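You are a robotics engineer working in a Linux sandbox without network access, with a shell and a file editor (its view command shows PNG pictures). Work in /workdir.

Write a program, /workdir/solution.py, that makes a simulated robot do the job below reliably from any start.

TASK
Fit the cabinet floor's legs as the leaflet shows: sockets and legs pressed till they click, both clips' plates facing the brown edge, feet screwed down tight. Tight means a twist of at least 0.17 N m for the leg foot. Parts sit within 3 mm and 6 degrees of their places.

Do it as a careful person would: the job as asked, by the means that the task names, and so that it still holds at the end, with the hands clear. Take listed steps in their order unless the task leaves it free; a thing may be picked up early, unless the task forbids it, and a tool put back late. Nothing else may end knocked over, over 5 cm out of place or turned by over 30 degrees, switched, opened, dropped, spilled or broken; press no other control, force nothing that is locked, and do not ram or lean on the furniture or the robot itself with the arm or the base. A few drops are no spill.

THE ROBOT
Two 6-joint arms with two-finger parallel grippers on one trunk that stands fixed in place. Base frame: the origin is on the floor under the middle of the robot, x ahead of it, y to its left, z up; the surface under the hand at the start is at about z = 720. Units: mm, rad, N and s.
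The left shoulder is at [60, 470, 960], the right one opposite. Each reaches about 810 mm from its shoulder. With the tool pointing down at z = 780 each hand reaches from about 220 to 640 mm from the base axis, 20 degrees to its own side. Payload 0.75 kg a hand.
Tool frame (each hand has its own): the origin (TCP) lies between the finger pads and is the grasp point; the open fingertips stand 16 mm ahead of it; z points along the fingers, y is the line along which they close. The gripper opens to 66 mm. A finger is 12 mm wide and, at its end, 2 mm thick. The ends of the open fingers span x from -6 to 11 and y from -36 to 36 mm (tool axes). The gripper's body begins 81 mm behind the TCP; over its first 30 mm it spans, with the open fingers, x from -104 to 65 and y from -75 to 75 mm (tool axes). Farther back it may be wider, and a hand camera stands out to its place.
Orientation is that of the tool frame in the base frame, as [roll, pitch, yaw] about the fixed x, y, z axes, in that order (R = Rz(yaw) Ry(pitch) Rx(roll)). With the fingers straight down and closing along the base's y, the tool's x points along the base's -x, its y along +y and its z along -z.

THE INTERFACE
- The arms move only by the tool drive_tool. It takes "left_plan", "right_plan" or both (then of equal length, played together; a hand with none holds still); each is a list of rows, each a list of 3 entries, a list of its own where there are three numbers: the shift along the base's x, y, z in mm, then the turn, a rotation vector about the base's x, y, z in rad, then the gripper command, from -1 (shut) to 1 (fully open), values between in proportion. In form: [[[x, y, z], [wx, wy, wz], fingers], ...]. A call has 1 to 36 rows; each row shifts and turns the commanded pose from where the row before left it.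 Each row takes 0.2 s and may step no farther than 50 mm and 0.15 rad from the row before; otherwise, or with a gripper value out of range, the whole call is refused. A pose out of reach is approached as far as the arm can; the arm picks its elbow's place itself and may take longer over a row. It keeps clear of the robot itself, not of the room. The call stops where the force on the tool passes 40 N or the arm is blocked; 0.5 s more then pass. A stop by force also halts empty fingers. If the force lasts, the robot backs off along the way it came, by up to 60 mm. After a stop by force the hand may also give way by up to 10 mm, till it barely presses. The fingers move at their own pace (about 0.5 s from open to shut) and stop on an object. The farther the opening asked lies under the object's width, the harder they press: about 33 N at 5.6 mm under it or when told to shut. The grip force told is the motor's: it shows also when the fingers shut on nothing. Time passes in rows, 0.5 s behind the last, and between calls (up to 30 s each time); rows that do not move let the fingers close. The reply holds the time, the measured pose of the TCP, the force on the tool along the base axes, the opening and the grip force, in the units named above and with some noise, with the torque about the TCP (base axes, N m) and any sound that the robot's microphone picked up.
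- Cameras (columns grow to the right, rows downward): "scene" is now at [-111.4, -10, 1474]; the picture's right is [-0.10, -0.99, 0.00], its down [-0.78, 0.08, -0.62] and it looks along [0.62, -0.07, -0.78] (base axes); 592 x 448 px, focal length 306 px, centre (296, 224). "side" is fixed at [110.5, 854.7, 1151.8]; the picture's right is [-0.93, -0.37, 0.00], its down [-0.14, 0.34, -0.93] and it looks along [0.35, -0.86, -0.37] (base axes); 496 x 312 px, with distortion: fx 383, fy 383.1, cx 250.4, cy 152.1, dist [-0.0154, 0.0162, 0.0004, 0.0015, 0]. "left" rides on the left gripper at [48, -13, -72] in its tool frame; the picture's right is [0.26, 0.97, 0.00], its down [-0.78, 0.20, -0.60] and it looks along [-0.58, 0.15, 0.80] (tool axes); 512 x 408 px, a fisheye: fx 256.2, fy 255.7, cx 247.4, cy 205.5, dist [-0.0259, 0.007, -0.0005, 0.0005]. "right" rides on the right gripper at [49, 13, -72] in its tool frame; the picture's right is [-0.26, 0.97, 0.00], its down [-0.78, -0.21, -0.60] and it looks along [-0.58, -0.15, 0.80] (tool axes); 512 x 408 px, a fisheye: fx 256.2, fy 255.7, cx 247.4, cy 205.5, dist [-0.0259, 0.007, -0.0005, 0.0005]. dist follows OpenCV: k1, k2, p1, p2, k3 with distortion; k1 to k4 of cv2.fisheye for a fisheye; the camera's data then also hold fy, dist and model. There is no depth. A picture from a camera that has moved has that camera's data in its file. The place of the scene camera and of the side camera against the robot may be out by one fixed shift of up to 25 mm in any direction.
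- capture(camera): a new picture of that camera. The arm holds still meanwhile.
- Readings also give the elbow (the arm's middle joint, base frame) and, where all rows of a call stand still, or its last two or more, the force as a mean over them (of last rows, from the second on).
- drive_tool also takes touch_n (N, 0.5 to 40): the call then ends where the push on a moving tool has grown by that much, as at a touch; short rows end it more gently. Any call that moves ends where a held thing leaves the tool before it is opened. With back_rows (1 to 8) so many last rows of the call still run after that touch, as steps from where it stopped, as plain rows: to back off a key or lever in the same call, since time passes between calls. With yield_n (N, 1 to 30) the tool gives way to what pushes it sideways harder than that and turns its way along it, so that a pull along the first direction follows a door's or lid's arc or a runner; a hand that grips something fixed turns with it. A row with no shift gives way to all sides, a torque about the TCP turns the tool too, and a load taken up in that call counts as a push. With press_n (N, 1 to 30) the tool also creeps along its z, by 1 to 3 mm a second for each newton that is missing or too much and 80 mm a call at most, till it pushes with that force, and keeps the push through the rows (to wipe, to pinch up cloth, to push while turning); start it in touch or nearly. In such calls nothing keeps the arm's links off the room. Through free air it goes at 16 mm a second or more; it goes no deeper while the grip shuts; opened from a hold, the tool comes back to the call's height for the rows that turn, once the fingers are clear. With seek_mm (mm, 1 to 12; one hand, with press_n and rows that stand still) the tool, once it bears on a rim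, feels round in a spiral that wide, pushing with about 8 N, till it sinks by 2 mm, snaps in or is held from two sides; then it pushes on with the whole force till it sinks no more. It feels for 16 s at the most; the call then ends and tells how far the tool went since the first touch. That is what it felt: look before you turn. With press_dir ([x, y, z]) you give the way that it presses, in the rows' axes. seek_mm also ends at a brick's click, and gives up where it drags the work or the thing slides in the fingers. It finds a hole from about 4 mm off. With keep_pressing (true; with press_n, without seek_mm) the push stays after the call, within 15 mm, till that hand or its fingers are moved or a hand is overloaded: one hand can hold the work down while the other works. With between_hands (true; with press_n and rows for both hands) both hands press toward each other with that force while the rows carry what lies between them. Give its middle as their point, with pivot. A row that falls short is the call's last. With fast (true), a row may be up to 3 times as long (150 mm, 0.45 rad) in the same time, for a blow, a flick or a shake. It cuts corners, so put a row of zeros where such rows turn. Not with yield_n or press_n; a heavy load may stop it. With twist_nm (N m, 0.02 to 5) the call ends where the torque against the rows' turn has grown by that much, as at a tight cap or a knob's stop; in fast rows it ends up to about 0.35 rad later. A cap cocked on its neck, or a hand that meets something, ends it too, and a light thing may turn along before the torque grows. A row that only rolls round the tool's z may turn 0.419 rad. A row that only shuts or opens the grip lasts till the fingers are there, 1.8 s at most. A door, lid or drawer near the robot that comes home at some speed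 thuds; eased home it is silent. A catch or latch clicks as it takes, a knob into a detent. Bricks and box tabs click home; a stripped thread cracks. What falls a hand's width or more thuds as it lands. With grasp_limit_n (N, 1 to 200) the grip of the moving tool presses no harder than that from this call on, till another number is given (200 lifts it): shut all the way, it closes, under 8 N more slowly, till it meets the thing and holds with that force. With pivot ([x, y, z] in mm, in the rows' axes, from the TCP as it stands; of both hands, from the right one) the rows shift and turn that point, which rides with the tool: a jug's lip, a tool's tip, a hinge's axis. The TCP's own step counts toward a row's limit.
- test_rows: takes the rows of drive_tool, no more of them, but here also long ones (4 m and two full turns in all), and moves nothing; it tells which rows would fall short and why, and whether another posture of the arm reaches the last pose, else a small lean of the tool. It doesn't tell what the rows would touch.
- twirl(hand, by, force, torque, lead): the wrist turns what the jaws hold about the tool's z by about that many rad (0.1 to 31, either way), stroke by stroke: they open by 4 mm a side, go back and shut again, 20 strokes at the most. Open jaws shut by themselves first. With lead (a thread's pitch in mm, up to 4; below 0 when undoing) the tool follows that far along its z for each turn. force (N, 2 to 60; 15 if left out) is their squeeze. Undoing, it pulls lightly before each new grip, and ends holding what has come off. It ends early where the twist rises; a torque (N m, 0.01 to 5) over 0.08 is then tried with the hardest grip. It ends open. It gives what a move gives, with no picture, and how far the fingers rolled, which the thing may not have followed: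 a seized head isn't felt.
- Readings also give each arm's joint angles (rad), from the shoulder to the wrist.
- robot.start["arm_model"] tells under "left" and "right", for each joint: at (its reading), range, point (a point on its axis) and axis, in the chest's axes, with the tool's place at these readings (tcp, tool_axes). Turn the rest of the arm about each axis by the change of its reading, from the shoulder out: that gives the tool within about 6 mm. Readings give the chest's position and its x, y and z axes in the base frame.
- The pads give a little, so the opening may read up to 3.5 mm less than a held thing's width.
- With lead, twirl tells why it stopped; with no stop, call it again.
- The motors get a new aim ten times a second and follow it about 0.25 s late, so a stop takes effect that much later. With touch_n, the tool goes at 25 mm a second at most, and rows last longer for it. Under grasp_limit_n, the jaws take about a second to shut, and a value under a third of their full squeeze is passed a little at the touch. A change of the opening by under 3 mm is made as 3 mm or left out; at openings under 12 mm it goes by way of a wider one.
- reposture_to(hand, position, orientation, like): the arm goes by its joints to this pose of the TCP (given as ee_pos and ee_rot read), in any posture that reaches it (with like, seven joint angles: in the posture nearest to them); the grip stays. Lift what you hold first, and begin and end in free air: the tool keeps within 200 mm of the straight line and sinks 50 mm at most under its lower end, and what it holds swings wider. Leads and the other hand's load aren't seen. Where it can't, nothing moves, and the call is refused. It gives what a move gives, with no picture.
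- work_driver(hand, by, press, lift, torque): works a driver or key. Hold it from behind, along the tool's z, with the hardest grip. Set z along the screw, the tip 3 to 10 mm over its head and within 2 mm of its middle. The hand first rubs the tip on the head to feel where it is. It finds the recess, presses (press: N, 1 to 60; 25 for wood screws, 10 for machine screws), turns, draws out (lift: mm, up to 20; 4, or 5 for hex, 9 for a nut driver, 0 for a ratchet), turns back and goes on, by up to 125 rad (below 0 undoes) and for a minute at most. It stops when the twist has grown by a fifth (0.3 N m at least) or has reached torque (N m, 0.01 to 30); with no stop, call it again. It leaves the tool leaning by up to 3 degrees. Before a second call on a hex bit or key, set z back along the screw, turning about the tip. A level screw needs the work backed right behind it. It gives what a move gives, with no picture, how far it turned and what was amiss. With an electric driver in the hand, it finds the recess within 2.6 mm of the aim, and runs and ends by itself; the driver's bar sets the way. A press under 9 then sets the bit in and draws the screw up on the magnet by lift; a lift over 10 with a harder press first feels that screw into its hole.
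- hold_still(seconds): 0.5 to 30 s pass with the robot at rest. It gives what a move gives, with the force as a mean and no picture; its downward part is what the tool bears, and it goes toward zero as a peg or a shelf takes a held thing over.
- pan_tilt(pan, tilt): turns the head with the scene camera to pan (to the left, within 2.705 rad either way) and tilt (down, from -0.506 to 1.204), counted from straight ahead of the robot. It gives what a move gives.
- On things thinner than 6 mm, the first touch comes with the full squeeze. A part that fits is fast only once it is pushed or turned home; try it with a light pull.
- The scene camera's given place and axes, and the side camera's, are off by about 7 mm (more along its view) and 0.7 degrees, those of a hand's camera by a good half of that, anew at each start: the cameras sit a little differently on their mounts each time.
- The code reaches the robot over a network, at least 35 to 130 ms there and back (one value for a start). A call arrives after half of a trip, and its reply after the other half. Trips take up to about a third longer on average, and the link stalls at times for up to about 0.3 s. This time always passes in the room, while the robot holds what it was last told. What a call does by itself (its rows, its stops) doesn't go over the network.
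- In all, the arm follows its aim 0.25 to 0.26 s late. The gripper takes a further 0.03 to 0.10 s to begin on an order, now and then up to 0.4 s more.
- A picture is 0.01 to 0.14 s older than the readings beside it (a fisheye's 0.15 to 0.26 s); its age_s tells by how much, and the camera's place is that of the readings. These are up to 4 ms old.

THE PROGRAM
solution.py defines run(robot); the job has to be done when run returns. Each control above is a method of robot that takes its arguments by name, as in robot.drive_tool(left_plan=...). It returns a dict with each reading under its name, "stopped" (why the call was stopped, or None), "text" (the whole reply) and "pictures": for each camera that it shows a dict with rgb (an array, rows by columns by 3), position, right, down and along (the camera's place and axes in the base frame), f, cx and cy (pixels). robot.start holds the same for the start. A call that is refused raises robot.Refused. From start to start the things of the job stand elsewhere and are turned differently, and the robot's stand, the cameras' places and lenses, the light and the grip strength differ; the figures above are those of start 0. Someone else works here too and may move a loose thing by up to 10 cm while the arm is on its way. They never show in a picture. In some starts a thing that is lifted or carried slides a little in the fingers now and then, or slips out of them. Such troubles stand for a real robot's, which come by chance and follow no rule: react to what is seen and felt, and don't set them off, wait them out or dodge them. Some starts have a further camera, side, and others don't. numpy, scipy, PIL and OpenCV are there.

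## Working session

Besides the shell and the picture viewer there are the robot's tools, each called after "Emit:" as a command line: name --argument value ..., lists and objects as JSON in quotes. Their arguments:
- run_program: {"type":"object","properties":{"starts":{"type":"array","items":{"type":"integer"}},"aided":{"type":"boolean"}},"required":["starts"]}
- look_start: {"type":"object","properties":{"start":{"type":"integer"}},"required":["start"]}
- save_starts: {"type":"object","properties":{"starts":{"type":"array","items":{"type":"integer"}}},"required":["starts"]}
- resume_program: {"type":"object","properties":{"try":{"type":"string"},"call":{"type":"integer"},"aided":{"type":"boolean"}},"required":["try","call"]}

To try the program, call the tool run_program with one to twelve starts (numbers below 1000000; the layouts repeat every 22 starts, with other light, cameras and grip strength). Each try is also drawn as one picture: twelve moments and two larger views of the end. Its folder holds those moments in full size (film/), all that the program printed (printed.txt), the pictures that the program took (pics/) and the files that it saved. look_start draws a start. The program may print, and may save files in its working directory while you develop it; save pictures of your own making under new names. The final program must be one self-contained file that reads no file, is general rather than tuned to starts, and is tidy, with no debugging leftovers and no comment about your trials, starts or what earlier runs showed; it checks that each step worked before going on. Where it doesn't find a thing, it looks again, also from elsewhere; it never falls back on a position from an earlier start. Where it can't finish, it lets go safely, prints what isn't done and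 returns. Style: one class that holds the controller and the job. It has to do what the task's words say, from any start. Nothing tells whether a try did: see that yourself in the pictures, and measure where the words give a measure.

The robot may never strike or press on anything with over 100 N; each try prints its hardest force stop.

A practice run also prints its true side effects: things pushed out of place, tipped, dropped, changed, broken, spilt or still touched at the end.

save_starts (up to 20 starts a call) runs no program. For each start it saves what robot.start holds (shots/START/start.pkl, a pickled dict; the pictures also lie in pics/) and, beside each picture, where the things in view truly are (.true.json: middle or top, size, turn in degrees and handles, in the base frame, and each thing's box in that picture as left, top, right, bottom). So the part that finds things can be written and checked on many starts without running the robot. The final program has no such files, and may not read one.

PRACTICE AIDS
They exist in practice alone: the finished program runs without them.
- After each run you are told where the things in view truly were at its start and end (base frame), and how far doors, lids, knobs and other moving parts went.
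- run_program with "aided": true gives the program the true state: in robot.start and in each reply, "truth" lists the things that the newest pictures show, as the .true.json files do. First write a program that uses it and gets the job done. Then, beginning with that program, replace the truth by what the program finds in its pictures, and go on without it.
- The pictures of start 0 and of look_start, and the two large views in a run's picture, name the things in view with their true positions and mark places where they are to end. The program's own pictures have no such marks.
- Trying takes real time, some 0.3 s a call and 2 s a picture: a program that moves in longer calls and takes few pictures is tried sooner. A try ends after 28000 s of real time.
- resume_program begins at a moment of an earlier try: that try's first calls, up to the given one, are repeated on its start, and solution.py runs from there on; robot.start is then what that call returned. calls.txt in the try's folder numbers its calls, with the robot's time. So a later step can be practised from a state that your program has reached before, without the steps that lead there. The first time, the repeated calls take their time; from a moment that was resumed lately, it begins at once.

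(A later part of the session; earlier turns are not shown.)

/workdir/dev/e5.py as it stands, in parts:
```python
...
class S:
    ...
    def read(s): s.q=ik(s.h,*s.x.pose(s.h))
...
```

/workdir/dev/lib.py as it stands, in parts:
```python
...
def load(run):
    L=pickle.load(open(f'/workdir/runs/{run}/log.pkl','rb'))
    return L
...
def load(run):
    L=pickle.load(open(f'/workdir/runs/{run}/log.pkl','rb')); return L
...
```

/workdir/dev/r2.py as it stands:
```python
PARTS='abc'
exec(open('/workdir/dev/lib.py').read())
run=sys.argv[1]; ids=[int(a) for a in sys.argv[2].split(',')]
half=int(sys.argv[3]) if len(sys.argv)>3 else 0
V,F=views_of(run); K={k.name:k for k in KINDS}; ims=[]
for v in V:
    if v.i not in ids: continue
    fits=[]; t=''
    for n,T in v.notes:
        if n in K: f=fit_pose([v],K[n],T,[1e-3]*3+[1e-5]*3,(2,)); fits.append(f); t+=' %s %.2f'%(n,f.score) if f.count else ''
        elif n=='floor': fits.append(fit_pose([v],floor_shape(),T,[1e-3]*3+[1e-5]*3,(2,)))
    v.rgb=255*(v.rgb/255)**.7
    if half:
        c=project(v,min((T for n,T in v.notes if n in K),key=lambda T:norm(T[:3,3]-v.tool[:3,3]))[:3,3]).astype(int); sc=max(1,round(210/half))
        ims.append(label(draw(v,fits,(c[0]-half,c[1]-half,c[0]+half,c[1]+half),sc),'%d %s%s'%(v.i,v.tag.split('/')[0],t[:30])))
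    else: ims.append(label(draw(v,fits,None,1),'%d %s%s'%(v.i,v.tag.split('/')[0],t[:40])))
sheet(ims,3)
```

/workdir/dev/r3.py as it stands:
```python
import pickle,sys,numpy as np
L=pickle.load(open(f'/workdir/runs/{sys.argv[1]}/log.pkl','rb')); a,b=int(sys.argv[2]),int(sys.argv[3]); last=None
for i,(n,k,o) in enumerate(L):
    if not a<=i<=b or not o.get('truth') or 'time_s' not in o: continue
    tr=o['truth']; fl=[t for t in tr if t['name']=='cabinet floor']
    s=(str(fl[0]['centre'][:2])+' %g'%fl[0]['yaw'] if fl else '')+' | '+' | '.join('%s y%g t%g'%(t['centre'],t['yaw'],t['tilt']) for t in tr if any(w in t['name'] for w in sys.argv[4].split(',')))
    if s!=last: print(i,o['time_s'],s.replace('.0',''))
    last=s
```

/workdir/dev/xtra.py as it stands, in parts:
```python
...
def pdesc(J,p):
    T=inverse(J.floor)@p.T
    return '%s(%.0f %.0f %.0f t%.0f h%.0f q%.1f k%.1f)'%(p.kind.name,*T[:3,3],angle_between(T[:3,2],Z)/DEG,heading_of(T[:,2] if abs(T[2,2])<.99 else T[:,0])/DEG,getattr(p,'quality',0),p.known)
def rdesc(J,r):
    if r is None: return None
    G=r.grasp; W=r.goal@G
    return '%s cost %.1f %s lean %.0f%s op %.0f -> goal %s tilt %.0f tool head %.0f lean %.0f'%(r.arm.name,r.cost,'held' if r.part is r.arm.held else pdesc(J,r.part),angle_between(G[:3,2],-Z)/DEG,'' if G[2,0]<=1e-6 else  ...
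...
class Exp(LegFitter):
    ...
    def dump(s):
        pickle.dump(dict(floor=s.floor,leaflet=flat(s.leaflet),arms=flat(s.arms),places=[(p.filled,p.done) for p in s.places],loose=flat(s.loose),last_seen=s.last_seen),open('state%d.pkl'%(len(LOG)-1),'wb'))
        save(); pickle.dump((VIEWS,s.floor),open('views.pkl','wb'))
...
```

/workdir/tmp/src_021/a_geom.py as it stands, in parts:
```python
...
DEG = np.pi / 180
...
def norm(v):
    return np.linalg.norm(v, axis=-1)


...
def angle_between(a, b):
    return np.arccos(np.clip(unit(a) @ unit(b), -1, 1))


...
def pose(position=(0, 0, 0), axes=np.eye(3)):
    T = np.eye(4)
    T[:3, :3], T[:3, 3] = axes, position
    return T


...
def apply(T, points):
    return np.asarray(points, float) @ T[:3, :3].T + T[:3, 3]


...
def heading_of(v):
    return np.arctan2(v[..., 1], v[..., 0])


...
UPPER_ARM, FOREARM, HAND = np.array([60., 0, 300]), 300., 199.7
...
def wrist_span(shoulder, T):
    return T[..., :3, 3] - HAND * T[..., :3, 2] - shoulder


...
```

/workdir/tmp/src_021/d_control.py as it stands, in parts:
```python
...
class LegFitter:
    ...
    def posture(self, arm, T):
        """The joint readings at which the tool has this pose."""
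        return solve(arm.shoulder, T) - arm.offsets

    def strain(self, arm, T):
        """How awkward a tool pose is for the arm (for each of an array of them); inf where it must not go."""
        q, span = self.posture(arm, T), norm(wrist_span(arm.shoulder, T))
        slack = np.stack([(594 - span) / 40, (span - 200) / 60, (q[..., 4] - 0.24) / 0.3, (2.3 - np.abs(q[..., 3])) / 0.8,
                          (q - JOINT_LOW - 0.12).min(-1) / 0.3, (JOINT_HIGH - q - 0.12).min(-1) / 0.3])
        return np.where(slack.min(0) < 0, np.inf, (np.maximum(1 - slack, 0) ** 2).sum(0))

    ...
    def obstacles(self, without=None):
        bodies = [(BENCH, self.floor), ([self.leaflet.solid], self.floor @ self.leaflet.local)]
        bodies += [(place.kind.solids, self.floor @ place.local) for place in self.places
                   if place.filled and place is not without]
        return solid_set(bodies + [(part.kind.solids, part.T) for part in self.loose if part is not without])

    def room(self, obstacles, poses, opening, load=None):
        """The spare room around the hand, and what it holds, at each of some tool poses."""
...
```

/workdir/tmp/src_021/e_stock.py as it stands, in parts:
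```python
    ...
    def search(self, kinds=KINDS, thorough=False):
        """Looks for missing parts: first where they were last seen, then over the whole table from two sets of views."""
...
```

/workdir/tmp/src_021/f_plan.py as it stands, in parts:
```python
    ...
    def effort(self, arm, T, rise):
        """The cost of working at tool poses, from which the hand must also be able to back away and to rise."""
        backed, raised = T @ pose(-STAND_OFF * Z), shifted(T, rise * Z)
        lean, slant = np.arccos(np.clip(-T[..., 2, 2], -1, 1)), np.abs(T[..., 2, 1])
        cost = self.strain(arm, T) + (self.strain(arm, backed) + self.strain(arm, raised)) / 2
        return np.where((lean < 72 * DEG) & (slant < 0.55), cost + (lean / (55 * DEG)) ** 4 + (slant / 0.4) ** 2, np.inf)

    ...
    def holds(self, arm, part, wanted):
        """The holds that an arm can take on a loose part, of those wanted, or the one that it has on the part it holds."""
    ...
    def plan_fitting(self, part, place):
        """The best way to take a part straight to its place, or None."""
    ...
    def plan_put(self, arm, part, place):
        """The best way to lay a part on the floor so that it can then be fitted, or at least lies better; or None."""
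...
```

```bash
cd /workdir; cat > dev/u1.py <<'E'
PARTS='a'
exec(open('/workdir/dev/lib.py').read())
import re
for f in sorted(glob.glob('/workdir/runs/0[12]*_start*/log.pkl')):
    L=pickle.load(open(f,'rb')); last=None
    for i,(n,k,o) in enumerate(L):
        t=o.get('text','')
        m=re.search(r'(left|right) hand out of reach.*|stopped in row.*blocked.*',t)
        if m and 'left_ee_pos' in o:
            h='left' if 'left_plan' in k else 'right'; s=1 if h=='left' else -1
            T=pose(o[h+'_ee_pos'],Rotation.from_euler('xyz',o[h+'_ee_rot']).as_matrix())
            if last is not None and norm(T[:3,3]-last)<5: continue
            last=T[:3,3]
            w=T[:3,3]-HAND*T[:3,2]
            print(f.split('/')[3],i,h,T[:3,3],'wrist',w.round(),'dummy',apply(T,[-108,0,-122]).round(),'cam',apply(T,[65,0,-82]).round(),'elb',o[h+'_elbow'],m.group(0)[-95:])
E
python3 dev/u1.py | cut -c1-260
```

```text
021_start12 202 right [ 576.3 -164.7  776.9] wrist [ 514. -229.  955.] dummy [ 614. -144.  934.] cam [ 505. -227.  821.] elb [292.1, -346.9, 1118.2] stopped in row 4 (right hand): the arm was blocked; the commanded pose is now the measured one
021_start12 206 right [ 565.2 -170.9  778.3] wrist [ 516. -228.  963.] dummy [ 615. -145.  931.] cam [ 497. -231.  830.] elb [289.8, -348.0, 1120.1] stopped in row 3 (right hand): the arm was blocked; the commanded pose is now the measured one
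021_start12 208 right [ 551.8 -176.9  778.6] wrist [ 518. -227.  969.] dummy [ 616. -148.  926.] cam [ 487. -234.  838.] elb [290.1, -348.1, 1121.0] stopped in row 4 (right hand): the arm was blocked; the commanded pose is now the measured one
021_start12 210 right [ 544.2 -180.9  786.9] wrist [ 522. -225.  980.] dummy [ 617. -148.  929.] cam [ 483. -235.  852.] elb [289.2, -348.1, 1123.1] stopped in row 4 (right hand): the arm was blocked; the commanded pose is now the measured one
021_start12 700 right [502.8 -43.6 815.6] wrist [402.  23. 975.] dummy [535.  17. 964.] cam [405. -28. 850.] elb [232.3, -222.1, 1006.9] rm can: row 8 (row 8: joint 2 at its end (1 is at the shoulder); short by 6.0 mm and 0.017 rad)
021_start14 180 left [522.8 192.  789.9] wrist [528. 178. 989.] dummy [475. 278. 920.] cam [556. 129. 867.] elb [291.9, 325.8, 1098.1] stopped in row 5 (left hand): the arm was blocked; the commanded pose is now the measured one
021_start14 331 left [453.7  81.  779.9] wrist [466. 161. 963.] dummy [517.  44. 925.] cam [425. 166. 835.] elb [265.0, 313.9, 1123.8] stopped in row 7 (left hand): the arm was blocked; the commanded pose is now the measured one
021_start14 334 left [393.5  12.2 799.9] wrist [407. 160. 934.] dummy [469.  42. 941.] cam [358. 109. 819.] elb [244.1, 305.1, 1140.1] stopped in row 11 (left hand): the arm was blocked; the commanded pose is now the measured one
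021_start3 225 right [443.1 -40.4 921.7] wrist [ 383.  -89. 1106.] dummy [ 478.   -1. 1076.] cam [ 375. -102.  972.] elb [196.0, -310.1, 1183.0]  the arm can: row 26 (row 26: the arm would meet the other arm; short by 36.0 mm and 0.052 rad)
021_start3 227 left [417.7  48.6 829.2] wrist [ 353.   84. 1015.] dummy [468. 126. 963.] cam [337.  30. 893.] elb [196.2, 291.0, 1167.1] r as the arm can: row 1 (row 1: the arm would meet the other arm; short by 5.0 mm and 0.07 rad)
021_start3 706 right [ 320.9 -183.2  819.7] wrist [ 198. -189.  977.] dummy [ 163. -209.  850.] cam [ 320. -173.  924.] elb [125.1, -337.1, 1228.0] he arm can: row 27 (row 27: the arm would meet the robot's body; short by 4.0 mm and 0.035 rad)
021_start3 718 right [ 322.6 -214.6  802.9] wrist [ 217. -193.  971.] dummy [ 175. -164.  848.] cam [ 329. -229.  906.] elb [137.0, -334.0, 1222.8] he arm can: row 24 (row 24: the arm would meet the robot's body; short by 4.0 mm and 0.122 rad)
021_start3 730 right [ 318.5 -209.3  801.8] wrist [ 216. -191.  972.] dummy [ 167. -173.  850.] cam [ 330. -217.  906.] elb [136.1, -333.9, 1223.0] he arm can: row 25 (row 25: the arm would meet the robot's body; short by 4.0 mm and 0.122 rad)
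021_start4 109 left [401.4  94.  937.7] wrist [ 339.  148. 1119.] dummy [ 438.   64. 1094.] cam [330. 154. 985.] elb [156.0, 359.1, 1229.0]  the arm can: row 22 (row 22: the arm would meet the other arm; short by 15.0 mm and 0.017 rad)
021_start4 111 right [369.3  -7.7 835.2] wrist [ 298.   15. 1020.] dummy [402. -61. 986.] cam [294.  42. 889.] elb [174.0, -237.7, 1122.9] r as the arm can: row 1 (row 1: the arm would meet the other arm; short by 4.0 mm and 0.07 rad)
021_start5 212 right [451.  -38.3 921.5] wrist [ 394.  -92. 1105.] dummy [ 490.   -5. 1076.] cam [ 383. -100.  971.] elb [200.8, -309.9, 1178.9]  the arm can: row 26 (row 26: the arm would meet the other arm; short by 34.0 mm and 0.052 rad)
021_start5 218 left [352.5  28.  823.5] wrist [385. 117. 999.] dummy [376. -14. 979.] cam [364. 123. 867.] elb [215.1, 301.8, 1162.8] stopped in row 14 (left hand): the arm was blocked; the commanded pose is now the measured one
021_start5 224 right [450.  -26.3 929.6] wrist [ 391.  -83. 1112.] dummy [ 487.    5. 1085.] cam [382. -89. 978.] elb [200.9, -305.9, 1176.0] ar as the arm can: row 3 (row 3: the arm would meet the other arm; short by 4.0 mm and 0.0 rad)
021_start5 226 left [360.1  26.8 815. ] wrist [ 407.   77. 1003.] dummy [371. -44. 961.] cam [390. 109. 873.] elb [227.1, 280.0, 1132.0]  hand): the arm was blocked (hand on the other arm); the commanded pose is now the measured one
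021_start5 232 right [451.5 -20.2 937.1] wrist [ 388.  -82. 1116.] dummy [ 485.    5. 1094.] cam [381. -84. 982.] elb [198.0, -306.1, 1178.0] as the arm can: row 5 (row 5: the arm would meet the other arm; short by 26.0 mm and 0.035 rad)
021_start5 234 left [396.8  50.1 785. ] wrist [402.  92. 980.] dummy [307.  22. 918.] cam [455.  99. 857.] elb [229.0, 283.1, 1132.9]  hand): the arm was blocked (hand on the other arm); the commanded pose is now the measured one
021_start5 240 right [437.7 -10.  920.9] wrist [ 381.  -70. 1103.] dummy [ 474.   21. 1077.] cam [371. -75. 969.] elb [197.9, -297.9, 1171.1] as the arm can: row 3 (row 3: the arm would meet the other arm; short by 14.0 mm and 0.017 rad)
021_start5 242 left [397.2  53.6 810.6] wrist [ 431.   96. 1003.] dummy [343.   8. 957.] cam [456. 114. 872.] elb [239.9, 288.9, 1128.9]  hand): the arm was blocked (hand on the other arm); the commanded pose is now the measured one
021_start5 250 left [391.2  49.6 811.6] wrist [ 430.  100. 1001.] dummy [351.   0. 962.] cam [445. 119. 869.] elb [238.9, 290.9, 1131.8]  hand): the arm was blocked (hand on the other arm); the commanded pose is now the measured one
021_start5 258 left [399.1  50.6 816.1] wrist [ 435.   99. 1006.] dummy [351.   5. 965.] cam [456. 116. 875.] elb [241.0, 291.0, 1129.9]  hand): the arm was blocked (hand on the other arm); the commanded pose is now the measured one
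021_start5 264 right [445.6 -19.9 921.6] wrist [ 387.  -78. 1103.] dummy [ 483.   10. 1077.] cam [377. -83. 969.] elb [200.0, -301.9, 1174.0] as the arm can: row 3 (row 3: the arm would meet the other arm; short by 18.0 mm and 0.017 rad)
021_start5 266 left [392.4  44.6 819.1] wrist [ 432.   97. 1008.] dummy [358.  -7. 970.] cam [444. 116. 875.] elb [239.0, 290.1, 1130.9]  hand): the arm was blocked (hand on the other arm); the commanded pose is now the measured one
021_start5 274 left [399.4  50.3 817. ] wrist [ 436.   98. 1007.] dummy [353.   3. 966.] cam [456. 116. 876.] elb [240.9, 290.9, 1129.0]  hand): the arm was blocked (hand on the other arm); the commanded pose is now the measured one
021_start5 282 left [391.8  49.4 812.6] wrist [ 430.   99. 1002.] dummy [348.   1. 962.] cam [447. 117. 870.] elb [239.1, 290.0, 1131.1]  hand): the arm was blocked (hand on the other arm); the commanded pose is now the measured one
021_start5 381 right [ 343.6 -267.6  801.9] wrist [ 221. -255.  959.] dummy [ 184. -258.  831.] cam [ 345. -264.  906.] elb [145.1, -355.9, 1231.0] he arm can: row 18 (row 18: the arm would meet the robot's body; short by 3.0 mm and 0.017 rad)
021_start5 385 right [ 330.8 -269.2  805. ] wrist [ 218. -252.  969.] dummy [ 185. -210.  847.] cam [ 330. -292.  907.] elb [138.0, -362.8, 1235.9] he arm can: row 23 (row 23: the arm would meet the robot's body; short by 4.0 mm and 0.122 rad)
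021_start5 397 right [ 344.5 -272.3  803.9] wrist [ 217. -254.  956.] dummy [ 184. -260.  827.] cam [ 342. -265.  908.] elb [144.1, -353.1, 1230.0] he arm can: row 18 (row 18: the arm would meet the robot's body; short by 9.0 mm and 0.035 rad)
021_start5 401 right [ 330.9 -270.   804.8] wrist [ 217. -251.  968.] dummy [ 187. -205.  846.] cam [ 329. -294.  907.] elb [137.9, -361.2, 1235.1] he arm can: row 23 (row 23: the arm would meet the robot's body; short by 4.0 mm and 0.122 rad)
021_start5 413 right [ 344.6 -270.8  803.1] wrist [ 215. -255.  955.] dummy [ 184. -260.  825.] cam [ 341. -265.  908.] elb [145.0, -352.0, 1229.2] he arm can: row 19 (row 19: the arm would meet the robot's body; short by 8.0 mm and 0.035 rad)
021_start6 201 left [464.1 139.  788.3] wrist [401. 164. 976.] dummy [518. 112. 940.] cam [383. 175. 843.] elb [228.1, 318.8, 1166.2] stopped in row 3 (left hand): the arm was blocked; the commanded pose is now the measured one
```

View /workdir/start0/pics/000_side.png

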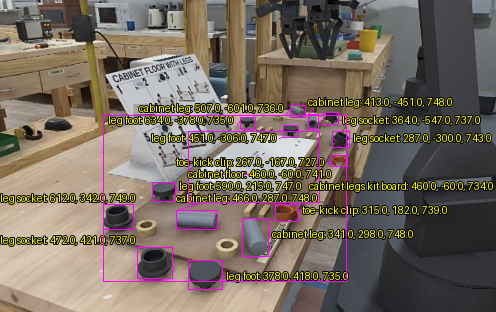

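```bash
cd /workdir; grep -a 'setup' runs/021_start9/out.txt | cut -c1-900; awk '/== leg/{f=1} f' runs/021_start9/out.txt | grep -av 'push\|floor [01]' | tail -62 | cut -c1-210; python3 dev/r3.py 021_start9 380 700 'cabinet leg,foot' | cut -c1-330 | tail -12
```

```text
[67] setup True [513.11 -59.38 750.04] clip(-157 363 -12 t6 h65 q2.1 k0.0) socket(66 353 -0 t1 h-0 q1.9 k0.0) socket(-159 468 -12 t1 h-0 q1.9 k0.0) foot(-31 336 -3 t1 h0 q2.0 k0.0) foot(84 455 -16 t4 h0 q2.0 k0.0) leg(-88 479 -13 t92 h128 q2.0 k0.0) leg(-2 258 -0 t91 h-39 q1.8 k0.3) socket(-169 -282 -10 t37 h-169 q1.9 k0.0) clip(20 -263 -13 t2 h-170 q2.1 k0.0) foot(-140 -481 -15 t5 h0 q2.1 k0.0) socket(13 -477 -12 t1 h0 q1.8 k0.0) foot(126 -397 -3 t6 h0 q2.2 k0.0) leg(147 -261 -4 t91 h25 q1.8 k0.1) leg(-35 -295 -0 t92 h13 q1.9 k0.0)
[232]   pick True score 0.51 [ 0.73  2.58  1.46 -0.61  1.3  -0.81] 30.4
[232] == leg 3  real 1106 held
[232]   insert head -15 lean 60 strain 0.0
[233] SETBACK the leg slipped out of the fingers
[235] == leg 3  real 1113 
[235]   search
[237]   stock +leg(231 -232 -20 t88 h23 q1.1 k0.5)
[237]   examine leg(231 -232 -20 t88 h23 q1.1 k0.5) 0
[239]   -> leg(231 -232 -20 t88 h23 q1.1 k0.5)
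[239]   examine leg(231 -232 -20 t88 h23 q1.1 k0.5) 1
[241]   -> leg(231 -232 -20 t88 h23 q1.1 k0.5)
[241]   searched short 0
[241]   next 0.4s right cost 2.6 leg(-35 -295 -0 t92 h13 q1.9 k2.8) lean 60 op 50 -> goal [  68. -140.   43.] tilt 0 tool head -15 lean 60
[250]   pick True score 0.42 [ 3.51  0.6  -0.15  1.62 -6.34  3.22] 30.3
[250] == leg 3  real 1143 held
[250]   insert head -15 lean 60 strain 0.0
[253]   hold 0.76 [ 0.86 -0.05  6.17  0.22 -0.07 -0.38]
[255]   hold 0.75 [-0.08 -0.02  0.05 -0.01 -0.5   0.01]
[257]   hold 0.79 [ 0.29 -0.06 -0.27 -0.17 -1.48  0.27]
[261]   home 4 [-0.02  0.47 -0.07] 0.5
[262]   sink 7 [ 0.24  0.21 -3.6 ] F [-1.6 -2.2  1.2]
[262]   inserted 3.6
[270]   inspect 0.62 [-0.11 -0.09 -0.14 -0.16  0.84  0.02]
[270] == leg 1  real 1206 
[270]   examine leg(231 -232 -20 t88 h23 q1.1 k0.5) 0
[272]   -> leg(231 -232 -20 t88 h23 q1.1 k0.5)
[272]   examine leg(231 -232 -20 t88 h23 q1.1 k0.5) 1
[274]   -> leg(231 -232 -20 t88 h23 q1.1 k0.5)
[274]   next 3.0s left cost 1.9 leg(-88 479 -13 t92 h128 q2.0 k0.0) lean 120 op 50 -> goal [-65.  40.  16.] tilt 90 tool head -90 lean 30
[274]   examine leg(-88 479 -13 t92 h128 q2.0 k0.0) 0
[277]   -> leg(-89 480 -14 t89 h-52 q2.1 k0.8)
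[277] == leg 1  real 1229 
[277]   examine leg(231 -232 -20 t88 h23 q1.1 k0.5) 0
[280]   -> leg(231 -232 -20 t88 h23 q1.1 k0.5)
[280]   examine leg(231 -232 -20 t88 h23 q1.1 k0.5) 1
[282]   -> leg(231 -232 -20 t88 h23 q1.1 k0.5)
[282]   next 2.7s left cost 1.9 leg(-89 480 -14 t89 h-52 q2.1 k0.8) lean 125 op 50 -> goal [-65.  40.  16.] tilt 90 tool head -90 lean 35
[290]   pick True score 0.69 [ 0.68 -0.35  0.46  1.13  0.89 -0.19] 30.1
[290] == leg 1  real 1260 held
[290]   put left cost 1.3 held lean 125 op 0 -> goal [-65.  40.  16.] tilt 90 tool head -90 lean 35
[292]   hold 0.72 [-0.19  0.13 -0.23 -0.17  0.07 -0.25]
[298] == leg 1  real 1283 
[298]   examine leg(231 -232 -20 t88 h23 q1.1 k0.5) 0
[301]   -> leg(231 -232 -20 t88 h23 q1.1 k0.5)
[301]   examine leg(231 -232 -20 t88 h23 q1.1 k0.5) 1
[303]   -> leg(231 -232 -20 t88 h23 q1.1 k0.5)
[303]   next 0.7s right cost 1.3 leg(-64 39 16 t91 h-90 q1.8 k2.6) lean 55 op 50 -> goal [ -68. -140.   43.] tilt 0 tool head -45 lean 55
[310]   pick True score 0.89 [-1.49  2.31 -0.74 -0.85  0.    0.26] 30.4
[310] == leg 1  real 1313 held
[310]   insert head -45 lean 55 strain 0.0
[313]   hold 0.81 [ 0.83  0.2  -1.59 -0.8  -1.17  1.09]
[315]   hold 0.82 [ 0.07  0.   -0.11 -0.12 -0.1   0.17]
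[317]   home 2 [ 0.46 -0.07  0.97] 0.3
[318]   sink 7 [ 0.61  0.02 -2.97] F [-2.2 -3.9  2.4]
[318]   inserted 3.0
[326]   inspect 0.65 [-0.39  0.63  0.11  1.38  0.81  0.01]
[326] == leg 2  real 1373 
[326]   examine leg(232 -230 -20 t88 h23 q1.1 k0.5) 0
[328]   -> leg(232 -230 -20 t88 h23 q1.1 k0.5)
[328]   examine leg(232 -230 -20 t88 h23 q1.1 k0.5) 1
[330]   -> leg(232 -230 -20 t88 h23 q1.1 k0.5)
[330]   next 0.7s None
```

```bash
cd /workdir; python3 dev/r3.py 021_start9 222 245 'cabinet leg,foot' | cut -c1-420 | tail -12; python3 dev/r2.py 021_start9 237,239,241;  python3 - <<'E'
import pickle
L=pickle.load(open('/workdir/runs/021_start9/log.pkl','rb'))
for i in range(230,236):
    n,k,o=L[i]; print(i,n,len(k.get('right_plan',[])),o.get('right_ee_pos'),o.get('right_opening'),o.get('stopped'),o.get('heard'))
E
ls runs/021_start9/ runs/021_start9/film | head -40 | tr '\n' ' '
```

```text
222 534.5 [511, -60] -90 | [427, 421, 736] y-52 t90 | [413, 270, 747] y84 t0 | [483, -355, 748] y130 t90 | [643, -454, 747] y127 t0 | [515, 197, 748] y160 t90 | [600, 395, 735] y-150 t0 | [663, -320, 748] y0 t89 | [377, -538, 735] y-156 t0 | [510, -60, 734] y-90 t0
223 536.6 [511, -60] -90 | [427, 421, 736] y-52 t90 | [413, 270, 747] y84 t0 | [483, -355, 748] y107 t90 | [643, -454, 747] y127 t0 | [515, 197, 748] y-140 t90 | [600, 395, 735] y-150 t0 | [663, -320, 748] y0 t89 | [377, -538, 735] y-156 t0 | [510, -60, 734] y-90 t0
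225 542.8  | [427, 421, 736] y-52 t90 | [413, 270, 747] y84 t0 | [483, -355, 748] y107 t90 | [643, -454, 747] y127 t0 | [515, 197, 748] y-140 t90 | [600, 395, 735] y-150 t0 | [663, -320, 748] y0 t89 | [377, -538, 735] y-156 t0
226 548.0 [511, -60] -90 | [427, 421, 736] y-52 t90 | [413, 270, 747] y84 t0 | [483, -355, 748] y107 t90 | [643, -454, 747] y127 t0 | [515, 197, 748] y-140 t90 | [600, 395, 735] y-150 t0 | [663, -320, 748] y0 t89 | [377, -538, 735] y-156 t0 | [510, -60, 734] y-90 t0
231 553.5 [511, -60] -90 | [427, 421, 736] y-52 t90 | [413, 270, 747] y84 t0 | [483, -355, 748] y101 t90 | [643, -454, 747] y127 t0 | [515, 197, 748] y-104 t90 | [600, 395, 735] y-150 t0 | [663, -319, 748] y-11 t89 | [377, -538, 735] y-156 t0 | [510, -60, 734] y-90 t0
232 555.3 [511, -60] -90 | [427, 421, 736] y-52 t90 | [413, 270, 747] y84 t0 | [483, -355, 748] y94 t90 | [643, -454, 747] y127 t0 | [515, 197, 748] y-79 t90 | [600, 395, 735] y-150 t0 | [660, -320, 778] y-7 t89 | [377, -538, 735] y-156 t0 | [510, -60, 734] y-90 t0
233 556.9 [511, -60] -90 | [427, 421, 736] y-52 t90 | [413, 270, 747] y84 t0 | [483, -355, 748] y133 t90 | [643, -454, 747] y127 t0 | [515, 197, 748] y159 t90 | [600, 395, 735] y-150 t0 | [745, -289, 738] y-38 t87 | [377, -538, 735] y-156 t0 | [784, -51, 853] y-91 t0
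234 558.1 [511, -60] -90 | [427, 421, 736] y-52 t90 | [413, 270, 747] y84 t0 | [483, -355, 748] y95 t90 | [643, -454, 747] y127 t0 | [515, 197, 748] y-83 t90 | [600, 395, 735] y-150 t0 | [741, -290, 736] y-68 t90 | [377, -538, 735] y-156 t0 | [784, -51, 853] y-91 t0
236 565.2 [511, -60] -90 | [427, 421, 736] y-52 t90 | [413, 270, 747] y84 t0 | [483, -355, 748] y95 t90 | [643, -454, 747] y127 t0 | [515, 197, 748] y-83 t90 | [600, 395, 735] y-150 t0 | [741, -290, 736] y-68 t90 | [377, -538, 735] y-156 t0 | [510, -60, 734] y-90 t0
238 568.4 [511, -60] -90 | [427, 421, 736] y-52 t90 | [413, 270, 747] y84 t0 | [483, -355, 748] y95 t90 | [643, -454, 747] y127 t0 | [515, 197, 748] y-83 t90 | [600, 395, 735] y-150 t0 | [741, -290, 736] y-68 t90 | [377, -538, 735] y-156 t0 | [784, -51, 853] y-91 t0
242 574.6 [511, -60] -90 | [427, 421, 736] y-52 t90 | [413, 270, 747] y84 t0 | [483, -355, 748] y95 t90 | [643, -454, 747] y127 t0 | [515, 197, 748] y-83 t90 | [600, 395, 735] y-150 t0 | [741, -290, 736] y-68 t90 | [377, -538, 735] y-156 t0 | [510, -60, 734] y-90 t0
230 drive_tool 2 [639.5, -324.0, 752.0] 49.6 None None
231 drive_tool 1 [639.6, -323.6, 752.0] 30.4 None None
232 drive_tool 6 [637.0, -325.4, 782.5] 30.4 None None
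233 drive_tool 27 [660.0, -322.0, 885.0] 0.0 stopped in row 5 (right hand): the held thing left the tool; the commanded pose is now the measured one None
234 drive_tool 1 [659.8, -321.4, 885.5] 66.0 None None
235 drive_tool 6 [659.1, -322.4, 923.2] 66.0 None None
runs/021_start9/: calls.txt film film.png log.pkl out.txt pics printed.txt solution.py state104.pkl state111.pkl state120.pkl state128.pkl state156.pkl state166.pkl state192.pkl state199.pkl state224.pkl state232.pkl state235.pkl state250.pkl state270.pkl state277.pkl state290.pkl state298.pkl state310.pkl state326.pkl state331.pkl state67.pkl state76.pkl views.pkl  runs/021_start9/film: 00_0s.png 01_21s.png 02_50s.png 03_94s.png 04_132s.png 05_172s.png 06_218s.png 
```

View /workdir/tmp/a.png

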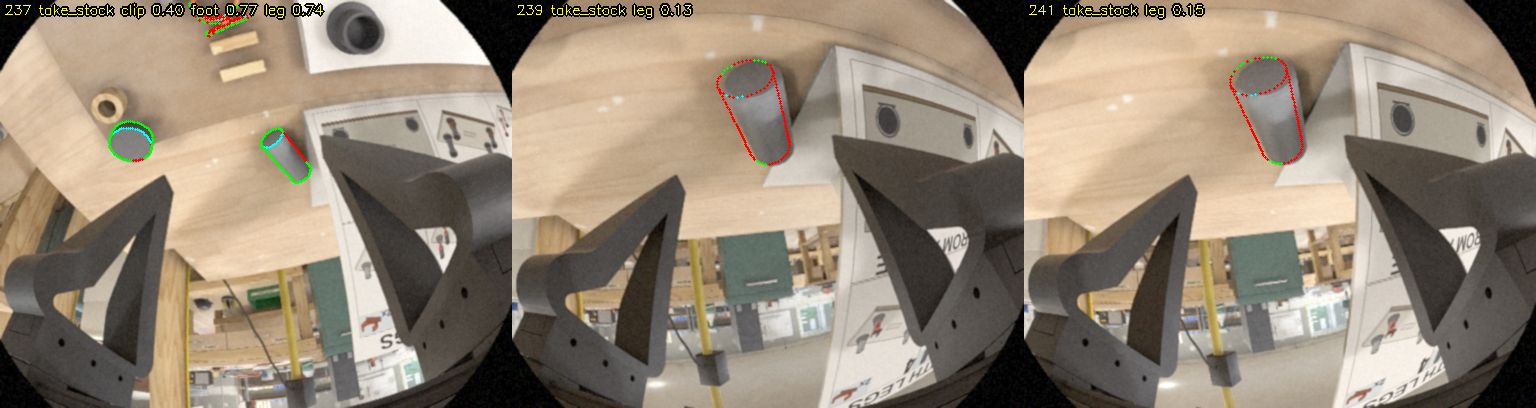

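```bash
cd /workdir; for s in 2 7 5 9; do ls runs/021_start$s/state*.pkl | sed 's/.*state//;s/.pkl//' | sort -n | tail -3 | tr '\n' ' '; tail -2 runs/021_start$s/out.txt | cut -c1-150; done; cat > tmp/dbg.py <<'E'
pl=next(p for p in P if not p.done); print(pl.kind.name,pl.hole,'floor',J.floor[:3,3],'leaflet',J.leaflet.local[:3,3],J.leaflet.solid.high)
for part in J.loose:
    if part.kind is not pl.kind: continue
    print(pdesc(J,part),part.T[:3,3])
    for arm in J.arms:
        g=part.kind.grasps; poses=part.T@g.T
        e=J.effort(arm,poses,40); h=J.holds(arm,part,True)
        print(arm.name,'strain ok',np.isfinite(J.strain(arm,poses)).sum(),'effort ok',np.isfinite(e).sum(),'holds',len(h.T),[ (round(angle_between(T[:3,2],-Z)/DEG),round(heading_of(T[:,1])/DEG-90),round(c,1)) for T,c in zip(h.T,h.cost)][:12])
        print('  put',rdesc(J,J.plan_put(arm,part,pl)))
    print('fit',rdesc(J,J.plan_fitting(part,pl)))
E
for s in 2 7 5 9; do n=$(ls runs/021_start$s/state*.pkl | sed 's/.*state//;s/.pkl//' | sort -n | tail -1); python3 dev/mock.py 021_start$s $n "$(cat tmp/dbg.py)"; done
```

```text
454 457 458 [457] == clip 0  real 1741 
[457]   next 0.0s None
400 403 404 [403] == clip 0  real 1493 
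[403]   next 0.1s None
562 564 565 [564] == clip 0  real 1984 
[564]   next 0.0s None
310 326 331 [330]   -> leg(232 -230 -20 t88 h23 q1.1 k0.5)
[330]   next 0.7s None
clip 0 floor [516.68  -9.59 749.21] leaflet [172.6  -17.15 -19.64] [305. 216.   6.]
clip(179 -271 -18 t18 h-6 q2.5 k0.0) [ 695.73 -280.97  731.45]
left strain ok 0 effort ok 0 holds 0 []
  put None
right strain ok 0 effort ok 0 holds 0 []
  put None
fit None

clip 0 floor [465.56  39.99 749.94] leaflet [171.52  -0.24 -20.74] [305. 216.   6.]
clip(98 462 -23 t0 h0 q2.4 k0.0) [565.36 502.06 726.56]
left strain ok 22 effort ok 21 holds 0 []
  put None
right strain ok 0 effort ok 0 holds 0 []
  put None
fit None

clip 0 floor [509.29  87.23 749.87] leaflet [171.63  26.03 -20.71] [305. 216.   6.]
clip(213 -264 -25 t3 h-16 q2.4 k0.0) [ 714.29 -183.78  724.41]
left strain ok 0 effort ok 0 holds 0 []
  put None
right strain ok 0 effort ok 0 holds 0 []
  put None
fit None

leg 2 floor [515.1  -58.87 750.04] leaflet [168.81   9.17 -20.77] [305. 216.   6.]
leg(-7 258 -0 t91 h-38 q1.8 k0.8) [510.48 198.86 749.8 ]
left strain ok 117 effort ok 42 holds 31 [(120, -180, np.float64(1.8)), (120, -150, np.float64(4.3)), (110, -195, np.float64(4.4)), (110, -180, np.float64(0.9)), (110, -150, np.float64(3.2)), (100, -195, np.float64(4.1)), (100, -180, np.float64(1.3)), (100, -150, np.float64(3.9)), (90, -195, np.float64(4.1)), (90, -180, np.float64(2.0)), (80, -180, np.float64(3.8)), (80, 0, np.float64(2.3))]
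  put None
right strain ok 0 effort ok 0 holds 0 []
  put None
fit None
leg(232 -230 -20 t88 h23 q1.1 k0.5) [ 744.12 -291.51  729.95]
left strain ok 0 effort ok 0 holds 0 []
  put None
right strain ok 0 effort ok 0 holds 0 []
  put None
fit None
```

```bash
cd /workdir; cat > tmp/dbg.py <<'E'
pl=next(p for p in P if not p.done)
for part in J.loose:
    if part.kind is not pl.kind: continue
    print(pdesc(J,part),part.T[:3,3],'x heading',heading_of(part.T[:,0])/DEG)
    arm=J.arms[int(part.T[1,3]<0)]
    g=part.kind.grasps; poses=part.T@g.T; q=J.posture(arm,poses); span=norm(wrist_span(arm.shoulder,poses))
    for k in np.argsort(span)[:6]: print(round(span[k]),q[k],poses[k][:3,2],J.room(J.obstacles(without=part),[poses[k]],59))
E
for s in 2 7 5 9; do n=$(ls runs/021_start$s/state*.pkl | sed 's/.*state//;s/.pkl//' | sort -n | tail -1); python3 dev/mock.py 021_start$s $n "$(cat tmp/dbg.py)"; done; python3 dev/r3.py 021_start5 560 600 clip | tail -1;  python3 dev/r3.py 021_start2 450 600 clip | tail -1; python3 dev/r3.py 021_start7 390 600 clip | tail -1
```

```text
clip(179 -271 -18 t18 h-6 q2.5 k0.0) [ 695.73 -280.97  731.45] x heading 79.98320085307928
595 [0.01 1.42 0.59 1.3  1.12 1.63] [ 0.28  0.86 -0.42] [-31.06]
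596 [ 0.01  1.42  0.56  1.29  1.13 -1.49] [ 0.28  0.86 -0.42] [-19.4]
604 [0.03 1.48 0.34 1.04 1.21 1.9 ] [ 0.2   0.8  -0.56] [-22.72]
606 [ 0.03  1.55  0.2   1.01  1.25 -1.17] [ 0.2   0.8  -0.56] [-9.37]
618 [0.06 1.51 0.2  0.84 1.32 2.07] [ 0.12  0.72 -0.69] [-12.96]
621 [ 0.06  1.5   0.2   0.83  1.33 -1.06] [ 0.12  0.72 -0.69] [-5.83]

clip(98 462 -23 t0 h0 q2.4 k0.0) [565.36 502.06 726.56] x heading 0.08749726187989203
350 [ 0.12  0.88  2.12 -3.08  1.07  3.17] [ 0.94 -0.   -0.35] [-27.13]
351 [ 0.12  0.9   2.12 -3.08  1.09  0.03] [ 0.94 -0.   -0.35] [-26.75]
351 [ 0.12  0.79  2.11 -3.07  0.81  0.02] [ 0.86 -0.   -0.51] [-28.58]
352 [ 0.12  0.78  2.11 -3.07  0.79  3.16] [ 0.86 -0.   -0.51] [-14.14]
355 [-0.04  0.88  2.1   2.75  1.06 -3.03] [ 0.91  0.24 -0.35] [-26.98]
355 [-0.03  0.8   2.1   2.73  0.81  0.15] [ 0.83  0.22 -0.51] [-28.69]

clip(213 -264 -25 t3 h-16 q2.4 k0.0) [ 714.29 -183.78  724.41] x heading -17.72328528728787
569 [ 0.55  1.32  0.9  -1.95  0.67  2.28] [ 0.95 -0.04 -0.29] [-31.65]
570 [ 0.56  1.34  0.89 -1.96  0.68 -0.85] [ 0.95 -0.04 -0.29] [-29.03]
571 [ 0.54  1.28  0.89 -1.6   0.56 -1.19] [ 0.89 -0.04 -0.46] [-29.16]
572 [ 0.54  1.27  0.88 -1.58  0.56  1.93] [ 0.89 -0.04 -0.46] [-17.89]
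579 [ 0.52  1.26  0.8  -1.08  0.54 -1.7 ] [ 0.8  -0.03 -0.6 ] [-22.05]
581 [ 0.52  1.27  0.77 -1.05  0.55  1.4 ] [ 0.8  -0.03 -0.6 ] [-12.48]

leg(-7 258 -0 t91 h-38 q1.8 k0.8) [510.48 198.86 749.8 ] x heading -133.3098129199714
349 [-0.59  0.72  2.11  2.95  0.67  0.51] [ 0.76 -0.35 -0.55] [-15.18]
351 [-0.6   0.71  2.1   2.94  0.65 -2.62] [ 0.76 -0.35 -0.55] [-6.01]
351 [-0.51  0.7   2.1  -2.97  0.6   0.06] [ 0.67 -0.47 -0.58] [-18.93]
352 [-0.67  0.76  2.1   2.69  0.8   0.87] [ 0.84 -0.25 -0.48] [-15.59]
353 [-0.51  0.69  2.1  -2.97  0.58 -3.08] [ 0.67 -0.47 -0.58] [-7.89]
354 [-0.68  0.75  2.09  2.68  0.79 -2.26] [ 0.84 -0.25 -0.48] [-15.74]
leg(232 -230 -20 t88 h23 q1.1 k0.5) [ 744.12 -291.51  729.95] x heading 93.9386079885307
527 [ 0.3   1.12  1.22 -2.62  0.3  -0.89] [ 0.86  0.11 -0.49] [-30.48]
528 [0.25 1.11 1.21 2.9  0.19 0.04] [ 0.81  0.24 -0.54] [-32.63]
528 [ 0.31  1.12  1.21 -2.58  0.28  2.21] [ 0.86  0.11 -0.49] [-20.18]
529 [ 0.35  1.16  1.2  -2.37  0.47 -1.31] [ 0.91 -0.01 -0.42] [-31.11]
530 [ 0.25  1.1   1.2   2.89  0.18 -3.09] [ 0.81  0.24 -0.54] [-18.15]
531 [ 0.36  1.16  1.19 -2.34  0.46  1.8 ] [ 0.91 -0.01 -0.42] [-29.68]

565 1149.4  | [427, -53, 782] y-92 t0 | [701, -186, 727] y-109 t0
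458 1004.7  | [440, -150, 782] y-91 t0 | [692, -287, 733] y-10 t19
404 923.7  | [557, 500, 727] y-91 t0 | [390, -101, 782] y-91 t0
```

```bash
cd /workdir; nproc; cat > dev/p1.py <<'E'
import json,glob,numpy as np,pickle
rows=[]
for s in range(20):
    T={}
    for f in glob.glob(f'/workdir/shots/{s}/pics/*.true.json')+glob.glob(f'/workdir/shots/{s}/*.true.json'):
        d=json.load(open(f)); d=d if isinstance(d,list) else d.get('things',d)
        for t in d: T[(t['name'],tuple(t['centre']))]=t
    fl=[t for t in T.values() if t['name']=='cabinet floor'][0]
    for t in T.values():
        k={'leg socket':'socket','cabinet leg':'leg','toe-kick clip':'clip','leg foot':'foot'}.get(t['name'])
        if k: rows.append((s,k,t['centre'],t['yaw'],t['tilt'],fl['centre'],fl['yaw']))
pickle.dump(rows,open('/workdir/tmp/layouts.pkl','wb'))
print(len(rows)); print(sorted({(r[0],tuple(r[5][:2]),r[6]) for r in rows}))
import cv2
im=np.full((760,1400,3),255,np.uint8)
P=lambda x,y:(int(700-y),int(950-x))
for s,k,c,yaw,tilt,f,fy in rows:
    cv2.circle(im,P(c[0],c[1]),5,{'socket':(0,0,0),'leg':(255,0,0),'clip':(0,120,255),'foot':(0,180,0)}[k],-1 if c[2]<742 or k=='clip' and c[2]<735 else 1)
for y in (470,-470):
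    for r in (650,700): cv2.circle(im,P(60,y),r,(180,180,180),1)
for x in range(200,900,100): cv2.putText(im,str(x),P(x,690),0,.5,(0,0,0))
cv2.imwrite('/workdir/tmp/a.png',im)
d=sorted((round(min(np.hypot(c[0]-60,c[1]-y) for y in (470,-470))),s,k,c) for s,k,c,*_ in rows); print(d[-14:]); print(d[:8])
E
python3 dev/p1.py
```

```text
2
280
[(0, (460.0, -60.0), -90.0), (1, (460.0, 40.0), -90.0), (2, (510.0, -10.0), -90.0), (3, (510.0, 40.0), -90.0), (4, (460.0, 40.0), -90.0), (5, (510.0, 90.0), -90.0), (6, (510.0, 40.0), -90.0), (7, (460.0, 40.0), -90.0), (8, (460.0, -60.0), -90.0), (9, (510.0, -60.0), -90.0), (10, (510.0, 40.0), -90.0), (11, (460.0, -60.0), -90.0), (12, (510.0, -10.0), -90.0), (13, (460.0, 90.0), -90.0), (14, (460.0, 40.0), -90.0), (15, (460.0, 40.0), -90.0), (16, (510.0, 40.0), -90.0), (17, (510.0, -60.0), -90.0), (18, (510.0, -10.0), -90.0), (19, (510.0, 90.0), -90.0)]
[(634, 10, 'leg', [665.0, -282.0, 748.0]), (643, 14, 'foot', [691.0, 344.0, 735.0]), (646, 19, 'clip', [663.0, -237.0, 739.0]), (647, 13, 'clip', [640.0, -183.0, 734.0]), (648, 3, 'socket', [704.0, 398.0, 737.0]), (648, 10, 'leg', [642.0, -184.0, 748.0]), (649, 10, 'leg', [702.0, 377.0, 736.0]), (651, 5, 'foot', [688.0, -298.0, 737.0]), (651, 8, 'foot', [695.0, -328.0, 735.0]), (658, 2, 'clip', [692.0, -287.0, 734.0]), (658, 17, 'foot', [689.0, 277.0, 735.0]), (665, 16, 'socket', [697.0, -279.0, 737.0]), (674, 12, 'socket', [694.0, 241.0, 738.0]), (701, 5, 'clip', [701.0, -186.0, 727.0])]
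[(237, 13, 'foot', [280.0, 382.0, 737.0]), (241, 15, 'foot', [299.0, 503.0, 735.0]), (242, 4, 'foot', [302.0, 479.0, 747.0]), (243, 7, 'socket', [297.0, -417.0, 738.0]), (245, 11, 'leg', [303.0, 441.0, 736.0]), (251, 1, 'leg', [292.0, -374.0, 746.0]), (251, 14, 'socket', [308.0, 508.0, 737.0]), (256, 1, 'leg', [308.0, 408.0, 748.0])]
```

View /workdir/tmp/a.png

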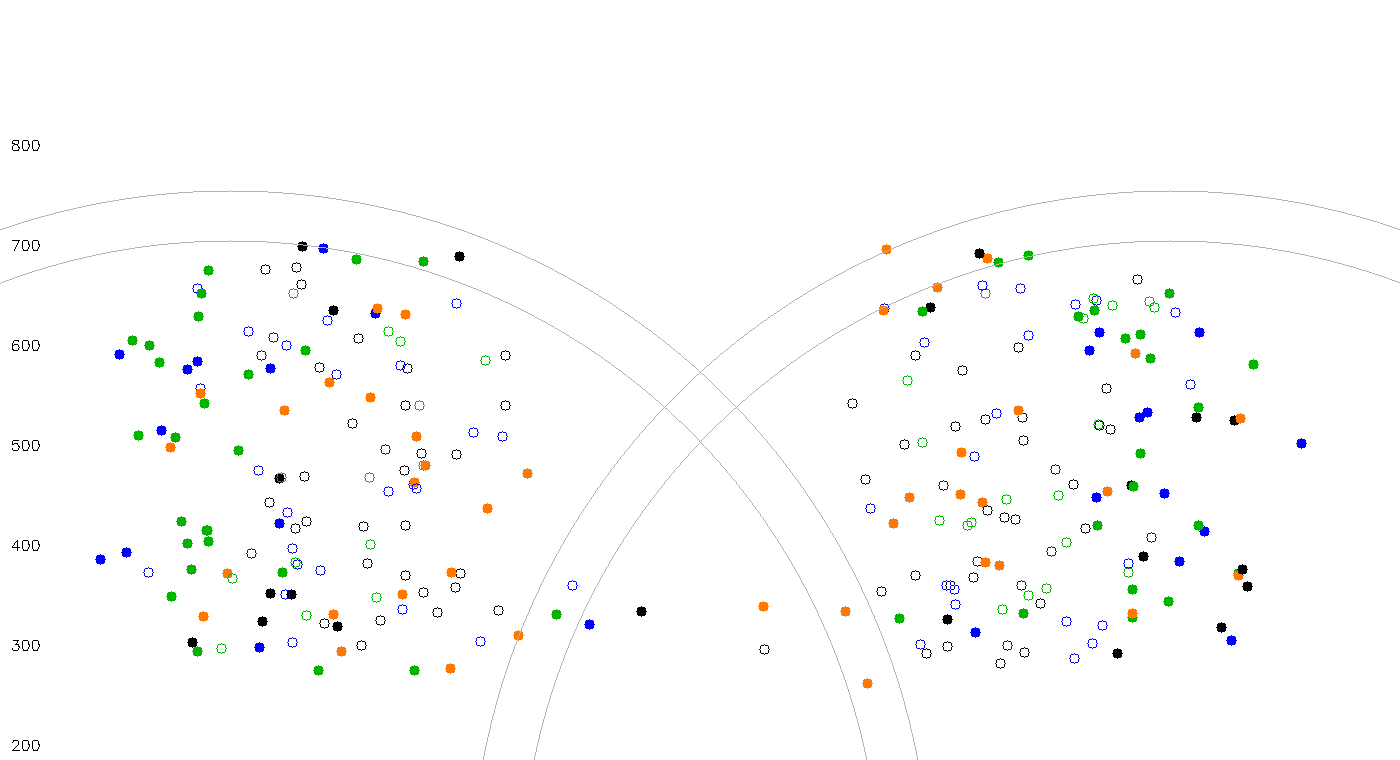

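```bash
cd /workdir; grep -a 'next\|examine\|->\|stock' runs/021_start8/out.txt | tail -12 | cut -c1-200; grep -a 'setup' runs/021_start8/out.txt | cut -c1-900;  grep -a 'next\|examine\|->\|stock' runs/021_start10/out.txt | tail -8 | cut -c1-200; grep -a 'setup' runs/021_start10/out.txt | cut -c1-900; python3 - <<'E'
import pickle
for s in (8,10):
    V,F=pickle.load(open(f'/workdir/runs/021_start{s}/views.pkl','rb')); print([v[0] for v in V[-6:]])
E
```

```text
[248]   next 0.5s right cost 4.8 leg(-160 -247 -3 t88 h-149 q2.2 k0.2) lean 70 op 50 -> goal [  68. -140.   43.] tilt 0 tool head 90 lean 70
[248]   examine leg(-160 -247 -3 t88 h-149 q2.2 k0.2) 20
[250]   -> leg(-160 -247 -3 t88 h-149 q2.2 k0.2)
[250]   next 0.5s right cost 4.8 leg(-160 -247 -3 t88 h-149 q2.2 k0.2) lean 70 op 50 -> goal [  68. -140.   43.] tilt 0 tool head 90 lean 70
[250]   examine leg(-160 -247 -3 t88 h-149 q2.2 k0.2) 21
[252]   -> leg(-160 -247 -3 t88 h-149 q2.2 k0.2)
[252]   next 0.5s right cost 4.8 leg(-160 -247 -3 t88 h-149 q2.2 k0.2) lean 70 op 50 -> goal [  68. -140.   43.] tilt 0 tool head 90 lean 70
[252]   examine leg(-160 -247 -3 t88 h-149 q2.2 k0.2) 22
[254]   -> leg(-160 -247 -3 t88 h-149 q2.2 k0.2)
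[254]   next 0.5s right cost 4.8 leg(-160 -247 -3 t88 h-149 q2.2 k0.2) lean 70 op 50 -> goal [  68. -140.   43.] tilt 0 tool head 90 lean 70
[254]   examine leg(-160 -247 -3 t88 h-149 q2.2 k0.2) 23
[256]   -> leg(-160 -247 -3 t88 h-149 q2.2 k0.2)
[67] setup True [455.61 -57.06 749.76] socket(-101 305 -0 t0 h0 q1.8 k0.0) socket(-138 437 -1 t1 h-0 q2.0 k0.0) foot(80 342 -2 t4 h0 q2.2 k0.0) foot(-58 391 -4 t5 h0 q2.0 k0.0) leg(117 491 -16 t90 h-155 q2.2 k2.4) leg(169 408 8 t180 h-0 q1.5 k1.0) leg(172 385 -13 t91 h88 q1.8 k0.0) clip(-20 268 -10 t12 h-70 q2.4 k0.0) socket(69 -262 1 t1 h0 q1.8 k0.0) leg(-160 -246 -4 t81 h-141 q1.9 k0.2) socket(-143 -462 -14 t1 h0 q2.0 k0.0) leg(102 -429 -1 t92 h-145 q1.9 k0.0) foot(121 -492 -15 t5 h0 q2.1 k0.0) clip(-12 -349 -12 t0 h-157 q2.3 k0.0) foot(235 -267 -19 t179 h180 q1.7 k0.0)
[316]   examine leg(193 335 -14 t91 h100 q2.0 k0.0) 21
[318]   -> leg(193 335 -14 t91 h100 q2.0 k0.0)
[318]   next 2.3s left cost 5.0 leg(193 335 -14 t91 h100 q2.0 k0.0) lean 70 op 43 -> goal [-65.   0.  16.] tilt 90 tool head -165 lean 20
[318]   examine leg(193 335 -14 t91 h100 q2.0 k0.0) 22
[320]   -> leg(193 335 -14 t91 h100 q2.0 k0.0)
[320]   next 2.4s left cost 5.0 leg(193 335 -14 t91 h100 q2.0 k0.0) lean 70 op 43 -> goal [-65.   0.  16.] tilt 90 tool head -165 lean 20
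[320]   examine leg(193 335 -14 t91 h100 q2.0 k0.0) 23
[322]   -> leg(193 335 -14 t91 h100 q2.0 k0.0)
[70] setup True [511.86  44.62 749.09] socket(-176 159 -9 t32 h-146 q1.9 k0.0) clip(5 240 -7 t3 h-30 q2.4 k0.0) socket(-87 353 1 t1 h-0 q1.7 k0.0) foot(-87 478 -15 t8 h-9 q2.1 k0.0) leg(-124 559 -15 t89 h162 q1.9 k0.9) foot(120 460 -15 t50 h84 q1.9 k0.0) leg(188 336 -14 t91 h101 q2.0 k0.0) socket(-183 -288 -15 t24 h168 q2.0 k0.0) leg(128 -223 -4 t88 h155 q1.7 k0.8) foot(-60 -400 -3 t7 h-0 q2.0 k0.0) socket(49 -447 -10 t37 h-93 q1.7 k0.0) foot(-153 -475 -17 t1 h-0 q2.1 k0.0) leg(150 -323 -4 t93 h78 q1.9 k0.0) clip(-66 -330 -11 t14 h-103 q2.1 k0.0)
[246, 248, 250, 252, 254, 256]
[312, 314, 316, 318, 320, 322]
```

```bash
cd /workdir; python3 dev/r2.py 021_start8 254,256; cp tmp/a.png tmp/b.png; python3 dev/r2.py 021_start10 320,322; python3 -c "
import cv2,numpy as np
a,b=cv2.imread('/workdir/tmp/b.png')[:,:1024],cv2.imread('/workdir/tmp/a.png')[:,:1024]
cv2.imwrite('/workdir/tmp/a.png',np.vstack([a,b]))"
```

```text
(no output)
```

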